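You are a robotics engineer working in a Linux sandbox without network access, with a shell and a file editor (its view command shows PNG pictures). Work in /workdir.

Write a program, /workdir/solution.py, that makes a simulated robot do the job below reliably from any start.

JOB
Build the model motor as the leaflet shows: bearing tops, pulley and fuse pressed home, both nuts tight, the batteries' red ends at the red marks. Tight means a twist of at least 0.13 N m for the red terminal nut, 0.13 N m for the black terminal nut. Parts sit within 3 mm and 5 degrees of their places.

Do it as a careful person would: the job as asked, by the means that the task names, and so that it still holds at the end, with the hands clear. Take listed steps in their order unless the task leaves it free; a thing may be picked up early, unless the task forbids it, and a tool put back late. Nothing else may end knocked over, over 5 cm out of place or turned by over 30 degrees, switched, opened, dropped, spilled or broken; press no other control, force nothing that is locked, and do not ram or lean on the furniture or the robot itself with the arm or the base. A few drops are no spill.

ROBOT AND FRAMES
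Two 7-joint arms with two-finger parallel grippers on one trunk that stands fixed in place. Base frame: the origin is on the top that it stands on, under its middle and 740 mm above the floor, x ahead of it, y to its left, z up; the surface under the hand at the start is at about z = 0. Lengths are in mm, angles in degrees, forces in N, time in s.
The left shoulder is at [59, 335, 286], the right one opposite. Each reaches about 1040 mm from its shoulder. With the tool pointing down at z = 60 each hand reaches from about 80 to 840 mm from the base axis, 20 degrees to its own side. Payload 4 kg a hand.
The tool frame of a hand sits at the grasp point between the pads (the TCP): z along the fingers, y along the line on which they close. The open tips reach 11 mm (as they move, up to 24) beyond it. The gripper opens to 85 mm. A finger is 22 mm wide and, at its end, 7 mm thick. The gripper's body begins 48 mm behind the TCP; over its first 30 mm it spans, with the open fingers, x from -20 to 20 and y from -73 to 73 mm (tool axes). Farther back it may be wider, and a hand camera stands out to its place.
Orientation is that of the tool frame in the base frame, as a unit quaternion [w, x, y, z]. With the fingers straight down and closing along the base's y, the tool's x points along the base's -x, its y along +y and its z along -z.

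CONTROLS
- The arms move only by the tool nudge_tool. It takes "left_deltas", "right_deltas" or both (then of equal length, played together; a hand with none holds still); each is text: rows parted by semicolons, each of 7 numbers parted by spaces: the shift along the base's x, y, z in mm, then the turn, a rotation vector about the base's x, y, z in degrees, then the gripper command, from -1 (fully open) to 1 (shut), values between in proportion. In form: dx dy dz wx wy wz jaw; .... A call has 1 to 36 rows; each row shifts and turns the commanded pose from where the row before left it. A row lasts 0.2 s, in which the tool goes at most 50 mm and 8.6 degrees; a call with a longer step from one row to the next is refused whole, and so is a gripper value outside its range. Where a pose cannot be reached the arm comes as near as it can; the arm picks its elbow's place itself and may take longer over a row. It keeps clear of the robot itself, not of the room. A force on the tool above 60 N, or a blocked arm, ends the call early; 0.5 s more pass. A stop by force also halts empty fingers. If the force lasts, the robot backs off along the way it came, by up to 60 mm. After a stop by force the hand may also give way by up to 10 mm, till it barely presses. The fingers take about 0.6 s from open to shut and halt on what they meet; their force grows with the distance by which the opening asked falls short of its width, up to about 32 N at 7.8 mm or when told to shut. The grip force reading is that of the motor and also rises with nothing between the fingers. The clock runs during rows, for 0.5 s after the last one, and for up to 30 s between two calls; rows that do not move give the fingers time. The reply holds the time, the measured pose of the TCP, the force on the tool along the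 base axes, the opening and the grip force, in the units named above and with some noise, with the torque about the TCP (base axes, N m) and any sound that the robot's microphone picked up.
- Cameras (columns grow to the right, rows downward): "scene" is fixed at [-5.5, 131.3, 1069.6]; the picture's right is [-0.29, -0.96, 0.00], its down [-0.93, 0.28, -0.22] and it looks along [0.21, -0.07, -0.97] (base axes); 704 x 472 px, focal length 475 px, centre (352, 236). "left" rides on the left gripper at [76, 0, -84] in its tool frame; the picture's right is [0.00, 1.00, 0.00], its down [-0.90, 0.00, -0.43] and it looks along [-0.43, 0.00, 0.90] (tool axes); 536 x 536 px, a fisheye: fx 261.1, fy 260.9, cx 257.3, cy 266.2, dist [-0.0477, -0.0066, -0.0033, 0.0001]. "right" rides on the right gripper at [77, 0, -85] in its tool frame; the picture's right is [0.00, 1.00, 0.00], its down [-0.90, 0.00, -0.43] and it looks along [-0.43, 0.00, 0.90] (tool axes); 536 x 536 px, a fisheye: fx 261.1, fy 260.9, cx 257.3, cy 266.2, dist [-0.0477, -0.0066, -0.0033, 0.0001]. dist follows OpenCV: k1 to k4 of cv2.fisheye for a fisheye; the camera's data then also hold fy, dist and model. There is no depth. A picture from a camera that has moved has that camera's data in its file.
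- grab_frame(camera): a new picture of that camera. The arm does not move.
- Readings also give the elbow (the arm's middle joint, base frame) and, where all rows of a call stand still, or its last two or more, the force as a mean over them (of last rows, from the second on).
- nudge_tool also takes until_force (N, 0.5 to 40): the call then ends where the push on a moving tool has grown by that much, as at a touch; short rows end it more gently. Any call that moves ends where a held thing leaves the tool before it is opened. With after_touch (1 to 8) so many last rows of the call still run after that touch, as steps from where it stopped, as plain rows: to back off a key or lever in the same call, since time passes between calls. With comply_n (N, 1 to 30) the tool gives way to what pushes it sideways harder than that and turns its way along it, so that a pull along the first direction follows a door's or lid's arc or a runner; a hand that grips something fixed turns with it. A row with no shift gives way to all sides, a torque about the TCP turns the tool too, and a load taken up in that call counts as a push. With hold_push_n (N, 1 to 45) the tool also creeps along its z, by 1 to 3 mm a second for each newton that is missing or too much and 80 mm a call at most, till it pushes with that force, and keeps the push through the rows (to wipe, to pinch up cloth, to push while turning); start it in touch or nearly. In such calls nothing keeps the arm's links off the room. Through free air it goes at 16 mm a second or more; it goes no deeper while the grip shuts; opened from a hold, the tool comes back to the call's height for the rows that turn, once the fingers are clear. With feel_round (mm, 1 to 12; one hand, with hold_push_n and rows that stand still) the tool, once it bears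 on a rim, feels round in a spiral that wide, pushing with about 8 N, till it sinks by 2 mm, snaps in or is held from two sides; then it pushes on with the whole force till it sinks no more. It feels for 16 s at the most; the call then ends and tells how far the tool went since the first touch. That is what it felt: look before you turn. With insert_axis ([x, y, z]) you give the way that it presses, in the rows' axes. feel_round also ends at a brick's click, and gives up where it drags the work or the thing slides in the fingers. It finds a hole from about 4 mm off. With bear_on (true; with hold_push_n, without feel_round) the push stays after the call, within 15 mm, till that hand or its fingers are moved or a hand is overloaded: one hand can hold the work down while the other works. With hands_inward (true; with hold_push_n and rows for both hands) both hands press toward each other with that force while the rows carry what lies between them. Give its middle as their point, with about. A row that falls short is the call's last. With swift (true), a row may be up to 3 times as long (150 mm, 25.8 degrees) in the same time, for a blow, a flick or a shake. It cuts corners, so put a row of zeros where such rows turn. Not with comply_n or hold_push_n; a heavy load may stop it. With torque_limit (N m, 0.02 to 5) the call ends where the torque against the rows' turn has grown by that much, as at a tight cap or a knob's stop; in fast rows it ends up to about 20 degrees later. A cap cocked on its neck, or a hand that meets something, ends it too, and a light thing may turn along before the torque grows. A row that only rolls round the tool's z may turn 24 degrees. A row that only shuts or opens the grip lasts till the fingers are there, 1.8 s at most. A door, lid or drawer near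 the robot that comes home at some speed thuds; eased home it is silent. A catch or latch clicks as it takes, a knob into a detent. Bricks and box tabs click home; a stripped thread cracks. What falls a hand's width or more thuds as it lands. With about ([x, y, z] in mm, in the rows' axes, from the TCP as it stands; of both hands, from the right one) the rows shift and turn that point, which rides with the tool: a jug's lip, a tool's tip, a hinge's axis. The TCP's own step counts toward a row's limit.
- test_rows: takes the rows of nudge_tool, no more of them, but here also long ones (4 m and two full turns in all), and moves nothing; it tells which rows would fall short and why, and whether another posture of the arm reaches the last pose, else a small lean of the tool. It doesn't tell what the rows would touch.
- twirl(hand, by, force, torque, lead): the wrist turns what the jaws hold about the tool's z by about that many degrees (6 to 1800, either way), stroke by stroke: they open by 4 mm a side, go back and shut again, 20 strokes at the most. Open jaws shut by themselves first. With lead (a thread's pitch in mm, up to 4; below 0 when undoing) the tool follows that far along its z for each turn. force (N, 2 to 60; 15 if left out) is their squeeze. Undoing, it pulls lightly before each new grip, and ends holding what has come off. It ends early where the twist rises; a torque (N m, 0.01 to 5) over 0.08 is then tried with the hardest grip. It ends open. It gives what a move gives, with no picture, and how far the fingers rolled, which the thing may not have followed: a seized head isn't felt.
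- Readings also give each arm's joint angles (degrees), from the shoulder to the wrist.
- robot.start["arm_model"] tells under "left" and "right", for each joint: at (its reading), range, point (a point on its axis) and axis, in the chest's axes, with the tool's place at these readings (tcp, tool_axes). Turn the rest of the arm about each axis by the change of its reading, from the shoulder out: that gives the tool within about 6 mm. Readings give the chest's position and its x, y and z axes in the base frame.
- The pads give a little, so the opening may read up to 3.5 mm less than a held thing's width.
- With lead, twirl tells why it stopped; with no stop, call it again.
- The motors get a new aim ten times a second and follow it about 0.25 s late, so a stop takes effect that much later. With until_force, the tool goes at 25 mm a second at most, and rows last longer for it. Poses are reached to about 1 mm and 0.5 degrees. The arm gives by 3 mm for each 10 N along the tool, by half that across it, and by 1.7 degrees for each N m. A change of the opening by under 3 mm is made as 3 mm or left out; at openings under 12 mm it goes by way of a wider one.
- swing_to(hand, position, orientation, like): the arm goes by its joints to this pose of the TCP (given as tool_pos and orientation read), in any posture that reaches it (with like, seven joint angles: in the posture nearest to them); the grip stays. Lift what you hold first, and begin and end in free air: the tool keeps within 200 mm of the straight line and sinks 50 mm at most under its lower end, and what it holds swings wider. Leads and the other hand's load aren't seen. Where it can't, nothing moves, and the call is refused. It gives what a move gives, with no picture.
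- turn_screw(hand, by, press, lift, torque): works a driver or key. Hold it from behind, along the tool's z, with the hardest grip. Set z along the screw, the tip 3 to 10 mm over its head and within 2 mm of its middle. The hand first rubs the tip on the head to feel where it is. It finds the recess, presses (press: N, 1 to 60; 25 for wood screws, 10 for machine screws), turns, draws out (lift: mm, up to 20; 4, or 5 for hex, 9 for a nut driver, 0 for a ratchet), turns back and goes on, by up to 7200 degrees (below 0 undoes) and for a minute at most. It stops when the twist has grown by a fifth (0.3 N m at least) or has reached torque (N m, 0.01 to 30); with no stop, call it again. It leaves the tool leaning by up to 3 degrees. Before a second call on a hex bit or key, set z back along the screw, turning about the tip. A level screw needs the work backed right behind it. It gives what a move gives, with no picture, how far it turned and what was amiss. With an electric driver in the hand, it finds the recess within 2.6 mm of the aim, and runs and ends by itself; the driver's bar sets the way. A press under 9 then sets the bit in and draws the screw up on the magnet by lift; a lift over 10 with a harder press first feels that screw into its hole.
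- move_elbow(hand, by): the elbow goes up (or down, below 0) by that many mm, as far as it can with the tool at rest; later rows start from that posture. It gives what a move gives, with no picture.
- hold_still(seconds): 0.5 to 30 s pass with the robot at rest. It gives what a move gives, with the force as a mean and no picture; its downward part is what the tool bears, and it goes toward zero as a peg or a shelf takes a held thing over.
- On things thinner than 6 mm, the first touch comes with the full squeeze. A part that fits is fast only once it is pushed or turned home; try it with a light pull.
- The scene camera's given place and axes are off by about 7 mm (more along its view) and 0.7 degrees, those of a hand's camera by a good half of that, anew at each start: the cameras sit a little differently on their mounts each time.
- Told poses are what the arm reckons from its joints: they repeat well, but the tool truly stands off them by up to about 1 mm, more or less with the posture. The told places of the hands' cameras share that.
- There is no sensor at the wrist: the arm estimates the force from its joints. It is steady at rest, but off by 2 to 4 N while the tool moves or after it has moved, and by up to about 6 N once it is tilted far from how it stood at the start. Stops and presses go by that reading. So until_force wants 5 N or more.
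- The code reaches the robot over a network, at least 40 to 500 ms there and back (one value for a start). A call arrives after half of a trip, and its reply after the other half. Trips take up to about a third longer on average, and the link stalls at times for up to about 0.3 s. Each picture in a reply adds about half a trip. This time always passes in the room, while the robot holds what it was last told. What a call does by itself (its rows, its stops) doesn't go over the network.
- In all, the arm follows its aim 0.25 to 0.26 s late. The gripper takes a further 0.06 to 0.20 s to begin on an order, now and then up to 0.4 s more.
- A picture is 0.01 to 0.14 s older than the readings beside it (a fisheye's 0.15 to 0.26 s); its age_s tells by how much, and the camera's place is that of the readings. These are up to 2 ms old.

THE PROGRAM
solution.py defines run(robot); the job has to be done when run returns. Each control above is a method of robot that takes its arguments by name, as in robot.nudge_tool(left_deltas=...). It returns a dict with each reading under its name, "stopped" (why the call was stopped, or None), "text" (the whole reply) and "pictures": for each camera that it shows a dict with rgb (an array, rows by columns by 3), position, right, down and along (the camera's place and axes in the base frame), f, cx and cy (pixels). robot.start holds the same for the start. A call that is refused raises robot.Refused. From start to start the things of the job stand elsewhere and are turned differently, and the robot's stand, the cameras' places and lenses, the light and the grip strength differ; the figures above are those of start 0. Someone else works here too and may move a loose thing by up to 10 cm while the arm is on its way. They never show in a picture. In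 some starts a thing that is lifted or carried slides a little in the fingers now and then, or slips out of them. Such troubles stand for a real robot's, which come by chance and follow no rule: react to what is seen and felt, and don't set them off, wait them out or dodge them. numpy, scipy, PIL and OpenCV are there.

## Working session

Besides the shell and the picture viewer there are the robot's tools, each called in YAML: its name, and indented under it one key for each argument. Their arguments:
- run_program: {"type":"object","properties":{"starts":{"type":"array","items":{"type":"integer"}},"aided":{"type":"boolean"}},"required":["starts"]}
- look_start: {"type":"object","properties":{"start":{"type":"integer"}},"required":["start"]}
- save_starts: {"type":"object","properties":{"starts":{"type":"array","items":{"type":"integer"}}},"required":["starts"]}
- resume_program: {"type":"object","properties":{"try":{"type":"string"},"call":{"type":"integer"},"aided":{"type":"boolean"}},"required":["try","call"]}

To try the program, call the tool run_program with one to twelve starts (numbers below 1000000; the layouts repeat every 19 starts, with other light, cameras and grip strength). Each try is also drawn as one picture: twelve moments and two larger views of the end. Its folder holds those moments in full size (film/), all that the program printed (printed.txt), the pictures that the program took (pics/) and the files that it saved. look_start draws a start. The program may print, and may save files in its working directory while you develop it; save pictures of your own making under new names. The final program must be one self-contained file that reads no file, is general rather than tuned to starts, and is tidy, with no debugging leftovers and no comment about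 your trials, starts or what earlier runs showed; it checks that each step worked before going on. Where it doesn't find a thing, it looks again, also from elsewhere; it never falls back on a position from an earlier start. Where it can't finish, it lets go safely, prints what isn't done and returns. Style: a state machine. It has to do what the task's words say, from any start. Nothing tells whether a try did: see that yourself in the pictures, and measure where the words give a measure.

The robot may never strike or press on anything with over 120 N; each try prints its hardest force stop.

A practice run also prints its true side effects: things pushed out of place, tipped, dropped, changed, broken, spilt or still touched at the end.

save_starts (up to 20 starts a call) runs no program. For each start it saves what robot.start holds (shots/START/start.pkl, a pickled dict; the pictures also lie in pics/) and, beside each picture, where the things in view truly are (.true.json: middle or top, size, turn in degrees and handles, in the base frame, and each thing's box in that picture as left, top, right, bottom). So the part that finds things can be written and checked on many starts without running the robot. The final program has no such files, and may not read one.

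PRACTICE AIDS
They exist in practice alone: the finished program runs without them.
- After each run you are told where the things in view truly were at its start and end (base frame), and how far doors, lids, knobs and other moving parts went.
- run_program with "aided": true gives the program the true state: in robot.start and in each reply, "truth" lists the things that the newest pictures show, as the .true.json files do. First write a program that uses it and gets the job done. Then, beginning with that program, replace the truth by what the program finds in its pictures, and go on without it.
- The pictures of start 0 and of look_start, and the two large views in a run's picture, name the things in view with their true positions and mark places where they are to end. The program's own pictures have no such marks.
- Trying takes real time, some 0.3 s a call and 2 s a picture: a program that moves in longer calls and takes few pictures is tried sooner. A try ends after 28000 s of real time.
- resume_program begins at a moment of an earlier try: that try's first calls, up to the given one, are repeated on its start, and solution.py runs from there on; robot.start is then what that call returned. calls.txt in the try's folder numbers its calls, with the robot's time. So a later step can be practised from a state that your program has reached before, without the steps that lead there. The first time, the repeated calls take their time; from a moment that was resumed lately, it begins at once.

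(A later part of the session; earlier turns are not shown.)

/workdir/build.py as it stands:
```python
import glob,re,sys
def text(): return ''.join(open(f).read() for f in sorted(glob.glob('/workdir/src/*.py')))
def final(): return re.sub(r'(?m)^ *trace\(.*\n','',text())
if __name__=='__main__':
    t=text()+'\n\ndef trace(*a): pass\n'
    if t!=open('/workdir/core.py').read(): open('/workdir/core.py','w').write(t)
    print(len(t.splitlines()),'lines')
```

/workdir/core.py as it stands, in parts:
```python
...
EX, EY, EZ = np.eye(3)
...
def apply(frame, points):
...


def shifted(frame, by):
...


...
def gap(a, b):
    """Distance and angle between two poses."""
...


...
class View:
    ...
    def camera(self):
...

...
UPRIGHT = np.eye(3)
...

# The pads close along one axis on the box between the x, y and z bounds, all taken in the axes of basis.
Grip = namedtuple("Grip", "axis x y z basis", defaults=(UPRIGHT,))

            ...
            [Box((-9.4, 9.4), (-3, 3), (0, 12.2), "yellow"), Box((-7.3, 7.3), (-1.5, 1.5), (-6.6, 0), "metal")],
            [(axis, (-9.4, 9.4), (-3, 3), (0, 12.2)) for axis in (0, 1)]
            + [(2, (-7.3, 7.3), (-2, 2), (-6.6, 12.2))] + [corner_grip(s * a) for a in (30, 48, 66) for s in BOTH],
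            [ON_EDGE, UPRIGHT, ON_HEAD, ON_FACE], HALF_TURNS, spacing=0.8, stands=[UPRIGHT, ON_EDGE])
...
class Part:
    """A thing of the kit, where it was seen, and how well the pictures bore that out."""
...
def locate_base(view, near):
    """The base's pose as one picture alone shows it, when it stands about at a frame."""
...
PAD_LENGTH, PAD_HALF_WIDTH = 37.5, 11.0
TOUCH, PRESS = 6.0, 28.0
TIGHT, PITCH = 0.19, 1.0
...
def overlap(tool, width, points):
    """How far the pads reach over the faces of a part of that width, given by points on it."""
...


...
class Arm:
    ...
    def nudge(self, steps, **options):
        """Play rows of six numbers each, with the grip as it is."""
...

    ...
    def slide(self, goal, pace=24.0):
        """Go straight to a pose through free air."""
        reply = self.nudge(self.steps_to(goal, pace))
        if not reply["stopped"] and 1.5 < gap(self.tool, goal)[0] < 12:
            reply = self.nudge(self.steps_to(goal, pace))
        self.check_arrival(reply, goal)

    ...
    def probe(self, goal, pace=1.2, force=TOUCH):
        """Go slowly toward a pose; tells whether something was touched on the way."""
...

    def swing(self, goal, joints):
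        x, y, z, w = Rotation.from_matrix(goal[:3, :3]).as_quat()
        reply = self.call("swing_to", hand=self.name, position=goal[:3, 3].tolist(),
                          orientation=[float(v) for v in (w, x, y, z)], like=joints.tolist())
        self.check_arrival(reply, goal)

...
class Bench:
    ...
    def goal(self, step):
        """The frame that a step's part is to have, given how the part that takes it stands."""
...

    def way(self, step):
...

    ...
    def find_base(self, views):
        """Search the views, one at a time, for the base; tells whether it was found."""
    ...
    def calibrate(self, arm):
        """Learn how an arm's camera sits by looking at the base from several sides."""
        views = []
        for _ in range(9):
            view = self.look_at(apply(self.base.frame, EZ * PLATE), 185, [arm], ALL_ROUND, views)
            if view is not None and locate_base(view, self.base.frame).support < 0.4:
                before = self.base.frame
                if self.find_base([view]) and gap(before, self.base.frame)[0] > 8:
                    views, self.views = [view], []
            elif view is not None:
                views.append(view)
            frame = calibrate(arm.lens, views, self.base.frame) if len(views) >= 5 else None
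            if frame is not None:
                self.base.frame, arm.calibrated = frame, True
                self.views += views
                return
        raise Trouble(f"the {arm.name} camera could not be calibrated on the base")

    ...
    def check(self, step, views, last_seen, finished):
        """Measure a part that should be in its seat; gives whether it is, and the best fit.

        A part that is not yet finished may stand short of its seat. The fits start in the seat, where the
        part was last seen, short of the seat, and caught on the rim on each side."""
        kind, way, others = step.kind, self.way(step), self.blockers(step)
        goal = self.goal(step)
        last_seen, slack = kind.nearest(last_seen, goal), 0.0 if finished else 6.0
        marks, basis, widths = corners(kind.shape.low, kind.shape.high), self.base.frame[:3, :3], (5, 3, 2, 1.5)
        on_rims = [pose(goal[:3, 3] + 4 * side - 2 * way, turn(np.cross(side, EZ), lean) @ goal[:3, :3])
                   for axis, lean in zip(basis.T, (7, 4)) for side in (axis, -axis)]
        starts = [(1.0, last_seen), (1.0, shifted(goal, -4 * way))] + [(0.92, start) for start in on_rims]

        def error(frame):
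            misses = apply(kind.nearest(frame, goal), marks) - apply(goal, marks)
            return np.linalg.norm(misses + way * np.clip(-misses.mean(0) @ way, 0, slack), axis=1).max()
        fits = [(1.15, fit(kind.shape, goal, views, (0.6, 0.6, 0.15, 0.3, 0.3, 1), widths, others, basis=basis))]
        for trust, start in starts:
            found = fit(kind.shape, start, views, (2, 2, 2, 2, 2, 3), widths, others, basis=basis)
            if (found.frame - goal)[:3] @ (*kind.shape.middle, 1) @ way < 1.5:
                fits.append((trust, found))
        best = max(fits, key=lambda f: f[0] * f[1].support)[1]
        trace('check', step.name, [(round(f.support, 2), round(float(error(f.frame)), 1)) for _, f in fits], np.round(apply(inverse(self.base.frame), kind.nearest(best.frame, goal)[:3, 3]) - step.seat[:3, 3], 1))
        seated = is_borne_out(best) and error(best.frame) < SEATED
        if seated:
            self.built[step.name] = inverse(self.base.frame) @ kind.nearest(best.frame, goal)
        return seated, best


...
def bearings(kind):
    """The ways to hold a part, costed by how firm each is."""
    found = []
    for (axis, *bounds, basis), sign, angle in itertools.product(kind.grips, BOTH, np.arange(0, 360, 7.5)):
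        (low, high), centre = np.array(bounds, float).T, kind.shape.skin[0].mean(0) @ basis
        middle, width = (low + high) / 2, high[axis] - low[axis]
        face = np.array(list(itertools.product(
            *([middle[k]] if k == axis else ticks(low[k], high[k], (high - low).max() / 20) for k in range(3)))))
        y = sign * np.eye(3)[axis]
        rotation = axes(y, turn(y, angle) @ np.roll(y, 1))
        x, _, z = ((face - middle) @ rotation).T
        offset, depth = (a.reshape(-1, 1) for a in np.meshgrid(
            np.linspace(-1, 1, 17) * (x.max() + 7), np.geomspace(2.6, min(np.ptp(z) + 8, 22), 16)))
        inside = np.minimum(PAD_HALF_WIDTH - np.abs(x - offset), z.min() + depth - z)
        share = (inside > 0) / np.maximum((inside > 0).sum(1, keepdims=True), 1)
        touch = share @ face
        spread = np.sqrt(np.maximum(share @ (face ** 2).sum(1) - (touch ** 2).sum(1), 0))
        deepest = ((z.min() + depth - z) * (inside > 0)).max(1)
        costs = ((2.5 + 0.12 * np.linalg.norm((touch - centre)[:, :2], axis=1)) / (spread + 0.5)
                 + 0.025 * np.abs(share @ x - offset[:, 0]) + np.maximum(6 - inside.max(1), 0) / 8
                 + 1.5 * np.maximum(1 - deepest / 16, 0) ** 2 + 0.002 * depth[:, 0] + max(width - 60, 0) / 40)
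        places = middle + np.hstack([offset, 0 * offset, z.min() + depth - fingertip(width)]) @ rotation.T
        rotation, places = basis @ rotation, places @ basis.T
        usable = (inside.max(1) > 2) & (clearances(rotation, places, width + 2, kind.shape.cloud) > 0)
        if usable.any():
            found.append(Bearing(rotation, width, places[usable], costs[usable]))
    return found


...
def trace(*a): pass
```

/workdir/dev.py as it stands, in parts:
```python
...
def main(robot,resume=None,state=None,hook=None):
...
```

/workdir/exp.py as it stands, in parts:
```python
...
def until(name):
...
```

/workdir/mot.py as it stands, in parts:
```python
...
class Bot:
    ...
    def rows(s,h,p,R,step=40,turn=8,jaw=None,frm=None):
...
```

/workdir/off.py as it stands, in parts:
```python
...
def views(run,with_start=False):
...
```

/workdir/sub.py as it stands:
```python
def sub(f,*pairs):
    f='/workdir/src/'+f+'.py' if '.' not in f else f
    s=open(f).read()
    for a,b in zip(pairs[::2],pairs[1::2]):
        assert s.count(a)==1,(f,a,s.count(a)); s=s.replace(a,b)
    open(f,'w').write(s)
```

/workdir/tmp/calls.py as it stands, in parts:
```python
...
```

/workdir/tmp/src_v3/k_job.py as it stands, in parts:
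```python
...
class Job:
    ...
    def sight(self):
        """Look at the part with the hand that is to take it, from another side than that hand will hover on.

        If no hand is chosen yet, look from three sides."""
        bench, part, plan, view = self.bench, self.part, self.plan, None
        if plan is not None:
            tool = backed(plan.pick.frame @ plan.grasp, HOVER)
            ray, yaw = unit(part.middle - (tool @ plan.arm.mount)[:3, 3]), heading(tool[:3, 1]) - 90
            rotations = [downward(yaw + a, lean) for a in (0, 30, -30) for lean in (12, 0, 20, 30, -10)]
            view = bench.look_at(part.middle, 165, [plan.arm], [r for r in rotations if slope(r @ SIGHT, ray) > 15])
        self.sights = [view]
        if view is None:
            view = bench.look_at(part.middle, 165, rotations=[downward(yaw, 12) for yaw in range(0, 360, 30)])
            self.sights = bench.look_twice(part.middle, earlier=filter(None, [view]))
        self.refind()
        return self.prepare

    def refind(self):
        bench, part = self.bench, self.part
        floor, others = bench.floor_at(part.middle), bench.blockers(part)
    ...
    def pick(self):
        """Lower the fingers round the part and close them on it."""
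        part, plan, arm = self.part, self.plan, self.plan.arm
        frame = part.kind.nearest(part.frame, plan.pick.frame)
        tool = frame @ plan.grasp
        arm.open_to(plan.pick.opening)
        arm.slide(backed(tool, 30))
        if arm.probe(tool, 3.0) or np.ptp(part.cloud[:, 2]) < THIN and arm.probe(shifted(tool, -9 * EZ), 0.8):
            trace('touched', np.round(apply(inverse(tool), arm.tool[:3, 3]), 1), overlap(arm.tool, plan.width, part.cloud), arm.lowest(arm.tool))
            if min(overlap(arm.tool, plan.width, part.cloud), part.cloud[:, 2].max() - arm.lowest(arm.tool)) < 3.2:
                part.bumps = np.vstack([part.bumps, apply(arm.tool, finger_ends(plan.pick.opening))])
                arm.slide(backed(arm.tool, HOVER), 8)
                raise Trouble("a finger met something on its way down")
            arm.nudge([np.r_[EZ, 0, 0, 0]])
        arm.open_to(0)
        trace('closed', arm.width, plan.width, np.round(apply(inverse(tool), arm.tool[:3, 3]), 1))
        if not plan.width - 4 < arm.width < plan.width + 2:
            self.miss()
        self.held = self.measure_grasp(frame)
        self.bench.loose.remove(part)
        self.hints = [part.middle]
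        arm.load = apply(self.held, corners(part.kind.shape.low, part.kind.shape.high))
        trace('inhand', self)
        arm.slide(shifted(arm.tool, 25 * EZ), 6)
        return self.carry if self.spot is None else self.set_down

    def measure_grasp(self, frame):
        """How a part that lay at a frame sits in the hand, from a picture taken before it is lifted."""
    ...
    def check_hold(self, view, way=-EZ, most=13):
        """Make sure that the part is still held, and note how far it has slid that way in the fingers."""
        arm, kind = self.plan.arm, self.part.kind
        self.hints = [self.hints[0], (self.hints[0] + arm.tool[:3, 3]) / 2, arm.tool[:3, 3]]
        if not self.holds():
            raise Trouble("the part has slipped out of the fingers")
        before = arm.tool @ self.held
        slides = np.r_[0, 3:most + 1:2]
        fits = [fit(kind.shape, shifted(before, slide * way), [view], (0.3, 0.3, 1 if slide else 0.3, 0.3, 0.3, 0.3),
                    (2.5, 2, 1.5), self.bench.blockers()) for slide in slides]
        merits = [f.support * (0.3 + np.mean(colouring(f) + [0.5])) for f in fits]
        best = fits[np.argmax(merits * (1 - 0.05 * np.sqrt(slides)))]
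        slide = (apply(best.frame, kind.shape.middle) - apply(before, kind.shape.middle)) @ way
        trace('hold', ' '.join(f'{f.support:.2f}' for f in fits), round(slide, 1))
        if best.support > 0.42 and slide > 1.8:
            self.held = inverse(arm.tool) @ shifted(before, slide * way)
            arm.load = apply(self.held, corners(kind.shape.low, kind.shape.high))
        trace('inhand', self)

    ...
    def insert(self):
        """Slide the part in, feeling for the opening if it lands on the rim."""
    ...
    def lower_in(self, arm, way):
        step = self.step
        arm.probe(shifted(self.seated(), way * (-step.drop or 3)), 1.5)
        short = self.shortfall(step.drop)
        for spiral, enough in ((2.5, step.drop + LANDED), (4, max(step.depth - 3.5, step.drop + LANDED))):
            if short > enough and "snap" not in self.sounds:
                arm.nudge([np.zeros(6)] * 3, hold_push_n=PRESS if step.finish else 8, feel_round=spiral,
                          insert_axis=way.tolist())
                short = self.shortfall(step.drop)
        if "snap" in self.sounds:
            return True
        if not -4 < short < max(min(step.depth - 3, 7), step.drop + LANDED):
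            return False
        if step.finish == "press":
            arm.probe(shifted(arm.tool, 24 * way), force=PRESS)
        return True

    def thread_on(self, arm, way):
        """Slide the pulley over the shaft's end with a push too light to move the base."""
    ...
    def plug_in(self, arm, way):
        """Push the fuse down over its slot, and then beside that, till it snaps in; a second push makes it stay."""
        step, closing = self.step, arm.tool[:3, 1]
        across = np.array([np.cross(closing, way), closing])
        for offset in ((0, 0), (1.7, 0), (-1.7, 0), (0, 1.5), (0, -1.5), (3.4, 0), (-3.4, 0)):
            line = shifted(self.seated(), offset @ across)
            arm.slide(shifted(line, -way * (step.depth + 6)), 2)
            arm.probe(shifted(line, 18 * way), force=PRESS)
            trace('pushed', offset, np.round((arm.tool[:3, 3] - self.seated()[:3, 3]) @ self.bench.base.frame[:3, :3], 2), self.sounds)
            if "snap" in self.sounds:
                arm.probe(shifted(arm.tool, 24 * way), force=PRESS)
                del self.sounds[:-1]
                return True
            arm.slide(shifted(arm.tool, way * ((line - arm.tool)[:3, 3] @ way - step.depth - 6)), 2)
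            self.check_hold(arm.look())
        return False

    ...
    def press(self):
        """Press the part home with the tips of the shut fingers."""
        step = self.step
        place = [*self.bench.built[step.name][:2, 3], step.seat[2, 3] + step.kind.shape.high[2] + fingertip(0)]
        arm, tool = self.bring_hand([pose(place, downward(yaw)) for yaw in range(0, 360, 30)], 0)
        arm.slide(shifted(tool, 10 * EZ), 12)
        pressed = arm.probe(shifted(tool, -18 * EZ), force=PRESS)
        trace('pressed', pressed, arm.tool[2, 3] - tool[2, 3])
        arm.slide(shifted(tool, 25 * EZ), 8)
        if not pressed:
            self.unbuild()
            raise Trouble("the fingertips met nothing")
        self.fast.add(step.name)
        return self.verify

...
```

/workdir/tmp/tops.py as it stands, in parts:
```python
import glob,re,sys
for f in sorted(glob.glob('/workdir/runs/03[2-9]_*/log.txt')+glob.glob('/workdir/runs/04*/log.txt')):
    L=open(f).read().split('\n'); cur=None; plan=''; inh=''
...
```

```bash
cd /workdir && cat > tmp/e2.py <<'EOF'
import sys; sys.path.insert(0,'/workdir')
from sub import sub
sub('i_bench', '''            if view is not None and locate_base(view, self.base.frame).support < 0.4:
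                before = self.base.frame
                if self.find_base([view]) and gap(before, self.base.frame)[0] > 8:
                    views, self.views = [view], []
            elif view is not None:
                views.append(view)
''', '''            if view is None:
                continue
            before = self.base.frame
            if locate_base(view, before).support < 0.4 and self.find_base([view]):
                if gap(before, self.base.frame)[0] > 8:
                    views, self.views = [], []
            views.append(view)
''',
"0.0 if finished else 6.0", "0.0 if finished else max(step.depth - 2, 6)")
sub('e_kit', '''# The pads close along one axis on the box between the x, y and z bounds, all taken in the axes of basis.
Grip = namedtuple("Grip", "axis x y z basis", defaults=(UPRIGHT,))''',
'''# The pads close along one axis on the box between the x, y and z bounds, all taken in the axes of basis;
# toll is an extra cost for a grip that hides the part from the hand's camera.
Grip = namedtuple("Grip", "axis x y z basis toll", defaults=(UPRIGHT, 0.0))''',
'''            [(axis, (-9.4, 9.4), (-3, 3), (0, 12.2)) for axis in (0, 1)]
''','''            [(axis, (-9.4, 9.4), (-3, 3), (0, 12.2), UPRIGHT, 2.5 * axis) for axis in (0, 1)]
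''')
sub('j_grasp', "for (axis, *bounds, basis), sign, angle in", "for (axis, *bounds, basis, toll), sign, angle in",
"costs[usable]))", "costs[usable] + toll))")
sub('g_arm', '''        if not reply["stopped"] and 1.5 < gap(self.tool, goal)[0] < 12:
''', '''        if not reply["stopped"] and 1.5 < gap(self.tool, goal)[0] < (35 if pressing else 12):
''' if False else '''        if not reply["stopped"] and 1.5 < gap(self.tool, goal)[0] < 35:
''',
'''    def swing(self, goal, joints):
''', '''    def push(self, way, force, rows, **options):
        """Bear on something that the hand already touches, for the time of some rows."""
        self.nudge([np.zeros(6)] * rows, hold_push_n=force, insert_axis=way.tolist(), **options)

    def swing(self, goal, joints):
''')
sub('k_job', '''        trace('inhand', self)
        arm.slide(shifted(arm.tool, 25 * EZ), 6)
''', '''        trace('inhand', self)
        if np.linalg.norm(part.middle - Part(part.kind, self.bench.goal(self.step)).middle) < self.step.depth + 2:
            arm.slide(shifted(arm.tool, -self.bench.way(self.step) * (self.step.depth + 4)), 3)
        arm.slide(shifted(arm.tool, 25 * EZ), 6)
''',
'''"""Lower the fingers round the part and close them on it."""''',
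'''"""Close the fingers on the part and lift it; one that is caught in its seat is first drawn out."""''',
'''        slides = np.r_[0, 3:most + 1:2]
''', '''        cloud = apply(before, kind.shape.cloud)
        slides = [0] + [s for s in np.r_[3:most + 1:2] if overlap(arm.tool, self.plan.width, cloud + s * way) > 0]
''',
'''                arm.nudge([np.zeros(6)] * 3, hold_push_n=PRESS if step.finish else 8, feel_round=spiral,
                          insert_axis=way.tolist())
''', '''                arm.push(way, FEEL, 3, feel_round=spiral)
''',
'''"""Push the fuse down over its slot, and then beside that, till it snaps in; a second push makes it stay."""''',
'''"""Push the fuse down over its slot, and then beside that, till it snaps in."""''',
'''            arm.probe(shifted(line, 18 * way), force=PRESS)
''', '''            arm.probe(line, 1.5)
            arm.push(way, PRESS + 2, 10)
            arm.push(way, TOUCH, 5)
''',
'''                arm.probe(shifted(arm.tool, 24 * way), force=PRESS)
                del self.sounds[:-1]
                return True
''', '''                return True
''',
"pressed = arm.probe(shifted(tool, -18 * EZ), force=PRESS)", "pressed = arm.probe(shifted(tool, -30 * EZ), force=PRESS)",
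)
sub('g_arm', "TOUCH, PRESS = 6.0, 28.0", "TOUCH, FEEL, PRESS = 6.0, 8.0, 28.0")
EOF
python tmp/e2.py && python build.py && sed -n '/def lower_in/,/def thread_on/p' src/k_job.py; python tmp/tops.py | tail -70
```

```text
2655 lines
    def lower_in(self, arm, way):
        step = self.step
        arm.probe(shifted(self.seated(), way * (-step.drop or 3)), 1.5)
        short = self.shortfall(step.drop)
        for spiral, enough in ((2.5, step.drop + LANDED), (4, max(step.depth - 3.5, step.drop + LANDED))):
            if short > enough and "snap" not in self.sounds:
                arm.push(way, FEEL, 3, feel_round=spiral)
                short = self.shortfall(step.drop)
        if "snap" in self.sounds:
            return True
        if not -4 < short < max(min(step.depth - 3, 7), step.drop + LANDED):
            return False
        if step.finish == "press":
            arm.probe(shifted(arm.tool, 24 * way), force=PRESS)
        return True

    def thread_on(self, arm, way):
036104 r left 1.4 32.6 47 [0, 0] [ 0. 0. 27  [-0.1 0.4 -0.1]  S 4.4 [0.23 0.03]  SNAP S -0.4 [0.19 0.69]
036104 f left 1.49 13.0 27 [7, 7] [ 0. 3.2   [-0.2 0.2 -0.2]  S 4.5 [ 0.3 -0.94]  SNAP S -0.1 [-0.71 -1.15]
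036105 r right 1.78 32.6 47 [7, 7] [-2.6 0.  [ 0.1 0.4 -0.9]  S 4.5 [0.43 0.06]  SNAP slid5.1 S 0.4 [ 0.1 -0.91]
036105 f left 1.25 13.0 27 [0, 0] [ 0. -0.   [0.4 0. 0.4]  S 1.0 [ 0.55 -0.08]  SNAP
036109 r right 1.66 32.6 47 [0, 0] [-0. 0.   [-0.4 -0.2 0.7]  S 5.2 [-0.04 0.49]  SNAP slid5.7 S -0.3 [0.33 0.8 ]
036109 f left 1.34 13.0 27 [7, 7] [ 0. -3.   [-0.4 -0.4 0.1]  S 0.3 [-0.42 -0.59]  SNAP
036110 r right 1.4 32.6 47 [0, 0] [ 0. 0. 2  [ 0.5 -0.3 -0.9]  S 0.5 [0.46 0.76]  SNAP
036110 f left 1.41 32.6 47 [0, 0] [-0. 0. 2  [ 0.7 -0.7 -1. ]  S 3.9 [ 0.31 -0.55]  SNAP slid6.4 S -0.6 [ 0.35 -0.3 ]
036115 r right 1.44 32.6 47 [0, 0] [-2. 0.   [ 0.1 -0. -0.9]  S 5.1 [-0.01 -0.08]  SNAP slid3.9 S -0.6 [-1.88 0.47]
036115 f left 1.92 13.0 27 [7, 8] [ 0. 5.8   [ 1.5 0.5 -0.6]  S -0.4 [-0.45 -0.18]  SNAP
036116 r left 2.48 32.6 47 [15, 15] [ 4.8 0  [ 0.2 0.4 -0.5]  S 4.8 [-0.3 0.07]  SNAP slid5.7 S -1.2 [1.1 0.01]
036116 f left 1.78 13.0 27 [8, 7] [ 0. -3.5  [ 1.2 -0.1 -0.7]  S 1.0 [-0.33 -0.79]  SNAP
036117 r left 2.56 32.6 47 [15, 15] [-4. 0.  [-0.5 -0.3 -1.6]  S 4.2 [-0.28 -0.46]  SNAP S -1.0 [-1.5 0.48]
036117 f right 1.98 13.0 27 [8, 7] [ 0. 5.8  [ 0.9 -0.8 0.1]  S 3.9 [ 0.72 -0.33]  SNAP S -2.7 [-0.26 0.51]
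038122 r left 1.4 32.6 47 [0, 0] [-0. 0. 27  [ 1. -0. -0.5]  S 4.5 [ 0.23 -0.12]  SNAP slid4.8 S -1.3 [1.73 0.28]
038122 f right 2.78 32.6 47 [6, 0] [-7. 0.   [ 0. -0.9 -0.3]  S 4.3 [-0.11 -0.27]  SNAP slid10.3 S -0.5 [-1.31 0.02]
038123 r left 3.31 32.6 47 [0, 0] [-0. 0. 3  [ 1. -0.3 -0.5]  S 0.4 [ 0.61 -0.44]  SNAP
038123 f left 1.41 32.6 47 [0, 0] [-0. 0. 2  [-0. 0.3 -1.6]  S -2.3 [-0.2 -0.34]
038124 r right 1.67 32.6 47 [8, 7] [-2.7 0.  [-0.1 -0.7 -0.7]  S 0.2 [0.39 1.49]  SNAP
038124 f left 1.35 13.0 27 [7, 7] [ 0. -3.   [-0.1 -0.5 -0.1]  S 3.9 [ 0.43 -0.27]  SNAP S -1.0 [0.17 0.91]
038125 r right 1.55 32.6 41 [0, 0] [-0. 0.   [ 0.1 0. -1.1]  S 4.5 [0.21 0.09]  SNAP S -0.2 [ 0.27 -0.96]
038125 f left 1.24 13.0 27 [7, 7] [ 0. 3.1   [ 0.3 0.6 -0.7]  S 3.9 [0.32 0.15] S 0.0 [0.94 1.9 ]  SNAP
038126 r right 1.42 32.6 47 [0, 0] [-0. 0.   [0.3 0.7 0.2]  S 0.7 [0.45 0.24]  SNAP
038126 f right 1.66 13.0 27 [15, 15] [ 0. 6  [ 1.5 0.2 -1.1]  S 0.6 [0.18 0.46]  SNAP
038127 r right 1.41 32.6 47 [0, 0] [-0. 0.   [ 0.6 -0.6 -1. ]  S 2.0 [ 0.17 -0.11] S 1.9 [-0.2 -0.38]  SNAP
038127 f right 1.37 13.0 27 [8, 8] [ 0. 3.   [-0.2 -0.1 -1. ]  S 4.4 [-0.04 0.45]  SNAP S -0.5 [ 1.29 -0.03]
038128 r right 1.41 32.6 47 [0, 0] [ 0. 0.   [ 0.6 0. -0.3]  S 5.4 [0.04 0.52]  SNAP S -1.0 [-1.67 0.23]
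038128 f left 1.22 13.0 27 [0, 0] [ 0. 0. 2  [ 0.2 0.2 -0.6]  S 4.6 [0.45 0.25] S 1.0 [ 0.49 -0.63]  SNAP
038129 r right 1.4 32.6 47 [0, 0] [-0. 0. 2  [ 0.8 -0.2 -0.7]  S 4.4 [-0.57 -0.24]  SNAP S -1.2 [ 0.59 -0.64]
038129 f left 1.4 32.6 47 [0, 0] [-0. 0. 27  [-0.2 -0.2 -0.1]  S 1.3 [ 0.41 -0.93]  SNAP
046130 r right 1.67 32.6 41 [0, 0] [-5. 0.   [ 0.3 0.3 -1.5]  S 4.7 [ 0.45 -0.04]  SNAP slid7.3 S -0.6 [-1.21 -0.1 ]
046130 f right 1.9 13.0 27 [15, 15] [ 0. -3  [ 1.6 0.7 -1.6]  S 3.2 [1.02 0.4 ]  SNAP S -1.6 [-1.1 0.76]
046131 r right 3.28 32.6 47 [0, 0] [ 0. 0.   [-1.8 0.9 -0.4]  S 5.0 [0.32 0.21]  SNAP slid10.5 S 0.4 [ 0.73 -0.14]
046131 f left 1.4 32.6 47 [0, 0] [ 0. 0. 27  [-1. -0.8 0.3]  S 4.4 [0.02 0.16]  SNAP S -1.2 [-1.32 0.52]
046132 r left 1.43 32.6 47 [0, 0] [ 0. 0. 2  [0.6 0.6 0.4]  S 1.5 [ 0.61 -0.75]  SNAP
046132 f right 1.35 13.0 27 [7, 8] [ 0. 3.   [ 0.9 -0.6 0.6]  S 4.7 [-0.07 0.21]  SNAP S -0.6 [-1.23 -0.55]
046133 r right 1.38 32.6 47 [0, 0] [ 0. 0.   [ 0.7 0.4 -0.3]  S 1.2 [-0.12 -0.55]  SNAP
046133 f left 1.41 13.0 27 [7, 7] [ 0. 3. 2  [ 0.8 -0. -0.3]  S 3.8 [ 0.93 -0.08]  SNAP S -1.1 [0.71 0.91]
046135 r left 2.34 32.6 47 [15, 15] [ 8.1 0  [ 0.5 -0.2 -0.1]  S 3.0 [-0.19 0.36] S -0.2 [1.88 0.07]  SNAP
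046135 f right 1.45 13.0 27 [0, 0] [ 0. 0.   [ 1.1 0.2 -0.4]  S 4.9 [1.59 0.17]  SNAP S -0.8 [-0.49 -0.7 ]
046135 r right 1.41 32.6 47 [0, 0] [-0. 0.   [-0.4 -0.1 0.2]  S -3.4 [-0.59 0.05]
046136 r left 2.49 32.6 47 [15, 15] [ 0.3 0  [ 1.2 -0.3 -0.5]  S 4.4 [-0.26 0.27] S 0.5 [ 1.61 -0.25]  SNAP
046136 f right 1.25 13.0 27 [0, 0] [ 0. -0.  [ 1.4 -0.6 -0.1]  S 0.3 [ 0.25 -0.1 ]  SNAP
046148 r left 1.41 32.6 47 [0, 0] [-0. 0. 2  [ 0.8 -1.1 -0.4]  S 5.1 [0.44 0.7 ] S -0.7 [0.61 3.94]
046148 r right 1.41 32.6 47 [0, 0] [-0. 0.   [ 0. -0.4 -0.8]  S 5.3 [-0.36 0.84]  SNAP slid7.5 S 0.1 [-0.38 -1.19]
046148 f left 5.12 32.6 47 [53, 38] [17.6 0  [ 2.1 -0.3 -1. ]  S 5.4 [0.55 0.11] slid5.1 S -7.0 [0.76 1.08]
046148 r right 6.05 32.6 47 [52, 38] [-17.3  [0.1 0.4 0.3]  S 5.3 [-0.19 0.75] slid8.8 S -36.9 [-2.8 7.2]
046148 r right 1.41 32.6 47 [0, 0] [ 0. 0.   [ 0.7 -0. -0. ]  S -3.0 [0.8 0.53]
```

```bash
cd /workdir && python build.py && cat > solution.py <<'EOF'
import sys; sys.path.insert(0,'/workdir'); import dev, exp
def run(robot): dev.main(robot, resume=('038_start127',945), hook=exp.until('rear battery'))
EOF
```

```text
2655 lines
```

resume_program:
  try: "038_start127"
  call: 945
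  aided: true

```text
start 127: the program ran to its end; ended at 2206 s after 21 calls; force stops 0; side effects: none; picture: runs/048_start127/film.png
truly, at the start (base frame, mm): motor base middle [283.0, -87.0, 34.0], turned -88.0 degrees; steel yoke middle [433.0, 128.0, 28.0], turned -90.0 degrees; red magnet middle [324.0, 259.0, 20.0], turned 100.0 degrees; blue magnet middle [342.0, 208.0, 20.0], turned -14.0 degrees; bearing post middle [416.0, 181.0, 31.0], turned -166.0 degrees; bearing post middle [393.0, -344.0, 31.0], turned -65.0 degrees; wound armature middle [443.0, -332.0, 29.0], turned -137.0 degrees; brush holder middle [284.0, -260.0, 29.0], turned -90.0 degrees; brush holder middle [284.0, -315.0, 29.0], turned -90.0 degrees; fat green battery middle [53.0, 240.0, 13.0], turned 157.0 degrees; fat green battery middle [275.0, 138.0, 18.0], turned -90.0 degrees; bearing top middle [312.0, 159.0, 11.0], turned 3.0 degrees; bearing top middle [347.0, -312.0, 11.0], turned -90.0 degrees; orange pulley middle [348.0, -388.0, 12.0], turned -99.0 degrees; red terminal nut middle [323.0, -522.0, 9.0], turned -89.0 degrees; black terminal nut middle [204.0, -450.0, 7.0], turned 158.0 degrees
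truly, at the end (base frame, mm): motor base middle [284.0, -87.0, 34.0], turned -87.0 degrees; steel yoke middle [309.0, -62.0, 37.0], turned 93.0 degrees; red magnet middle [337.0, -61.0, 58.0], turned -87.0 degrees; blue magnet middle [281.0, -63.0, 58.0], turned 93.0 degrees; bearing post middle [312.0, -148.0, 41.0], turned 93.0 degrees; bearing post middle [307.0, -24.0, 41.0], turned 93.0 degrees; wound armature middle [310.0, -92.0, 58.0], turned -90.0 degrees; brush holder middle [337.0, -117.0, 38.0], turned -87.0 degrees; brush holder middle [284.0, -119.0, 38.0], turned 92.0 degrees; fat green battery middle [53.0, 240.0, 13.0], turned 157.0 degrees; fat green battery middle [275.0, 138.0, 18.0], turned -90.0 degrees; bearing top middle [307.0, -24.0, 68.0], turned 93.0 degrees; bearing top middle [312.0, -148.0, 68.0], turned -87.0 degrees; orange pulley middle [313.0, -165.0, 58.0], turned -178.0 degrees; red terminal nut middle [347.0, -117.0, 69.0], turned -134.0 degrees; black terminal nut middle [275.0, -120.0, 69.0], turned 48.0 degrees
```

```bash
cd /workdir && cat runs/048_start127/log.txt; ./py tmp/calls.py 048_start127 945 956
```

```text
[945 0s] == insert fuse
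[947 1s] hold 0.50 0.50 0.27 0.42 -0.0
[947 2s] base 0.75 [-0.01 -0.39 -0.13] 0.8
[948 3s] lined [ 0.5  -1.03  0.32]
[951 9s] HEARD snap
[952 10s] pushed (0, 0) [0.74 0.18 2.22] ['snap']
[954 14s] == verify fuse
[966 22s] base 0.7 [-0.23  0.33 -0.52] 0.3
[966 22s] check fuse [(0.69, 0.3), (0.65, 2.9), (0.67, 2.9), (0.56, 3.5), (0.67, 3.5), (0.61, 3.2), (0.64, 2.1)] [ 0.3 -0.   0. ]
[966 22s] colour 160 0.9 0.69
[966 22s] == choose fuse
[966 29s] == sight rear battery
[966 29s] stopped by hook
946 2175.8 hold_still {'seconds': 0.5}
947 None grab_frame {'camera': 'left'}
      None {'taken': ''}
948 2177.3 nudge_tool {'left_deltas': '2x[-0.085 -0.238 -1.981 -0.029 0.045 0.101 1.000]'}
      [212.5, -148.2, 51.6] F [0.9, -0.6, 1.8]  T [-0.01, 0.02, 0.11] w 18.9 43.7
949 2178.4 nudge_tool {'left_deltas': '2x[-0.247 0.515 1.341 0.049 0.158 -0.145 1.000]'}
      [212.2, -147.1, 54.0] F [-0.2, -1.2, 0.8]  T [0.05, -0.11, 0.05] w 18.9 43.9
950 2180.4 nudge_tool {'left_deltas': '9x[-0.023 -0.007 -1.369 0.009 -0.005 0.008 1.000]', 'until_force': 6.0}
      [212.1, -147.7, 49.1] F [0.3, -2.7, 0.7]  T [0.01, 0.09, 0.35] w 18.9 43.8
      stopped in row 7 (left hand): the force on the tool changed by as much as was asked; the commanded pose now lies on the row's line, as far along as the tool got {}
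951 2183.1 nudge_tool {'left_deltas': '10x[0.000 0.000 0.000 0.000 0.000 0.000 1.000]', 'hold_push_n': 30.0}
      [211.4, -148.2, 43.1] F [-4.7, 3.7, 29.5] [-4.07, 2.37, 24.41] T [0.11, -0.34, 0.34] w 18.9 43.9
      None {'heard': 'snap'}
952 2184.7 nudge_tool {'left_deltas': '5x[0.000 0.000 0.000 0.000 0.000 0.000 1.000]', 'hold_push_n': 6.0}
      [212.2, -147.9, 43.9] F [0.1, -1.5, 5.6] [-0.32, -0.74, 9.44] T [-0.08, 0.09, 0.13] w 18.9 43.3
953 2185.8 nudge_tool {'left_deltas': '1x[0.000 0.000 0.000 0.000 0.000 0.000 0.393]'}
      [212.0, -146.9, 41.7] F [1.3, -0.9, 1.6] [0.84, -1.09, 2.82] T [-0.01, 0.12, 0.25] w 25.5 0.1
954 2187.2 nudge_tool {'left_deltas': '4x[-4.390 -0.189 4.445 0.000 0.000 0.000 0.393]'}
      [194.4, -148.1, 59.7] F [0.7, -1.9, 0.3]  T [0.16, 0.04, 0.08] w 25.5 0.0
955 2188.9 nudge_tool {'left_deltas': '4x[0.000 0.000 19.948 0.000 0.000 0.000 0.393]'}
      [194.5, -147.5, 139.3] F [-0.9, -0.1, 0.2]  T [-0.08, -0.17, -0.05] w 25.5 0.1
956 2190.4 nudge_tool {'left_deltas': '1x[0.000 0.000 0.000 0.000 0.000 0.000 -1.000]'}
      [194.5, -147.9, 139.2] F [-1.1, -0.5, 0.3] [-1.07, -0.59, 0.33] T [-0.09, -0.13, 0.06] w 85.2 0.0
```

```bash
cd /workdir && ./stub && cp -r src tmp/src_v4
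```

```text
2655 lines
```

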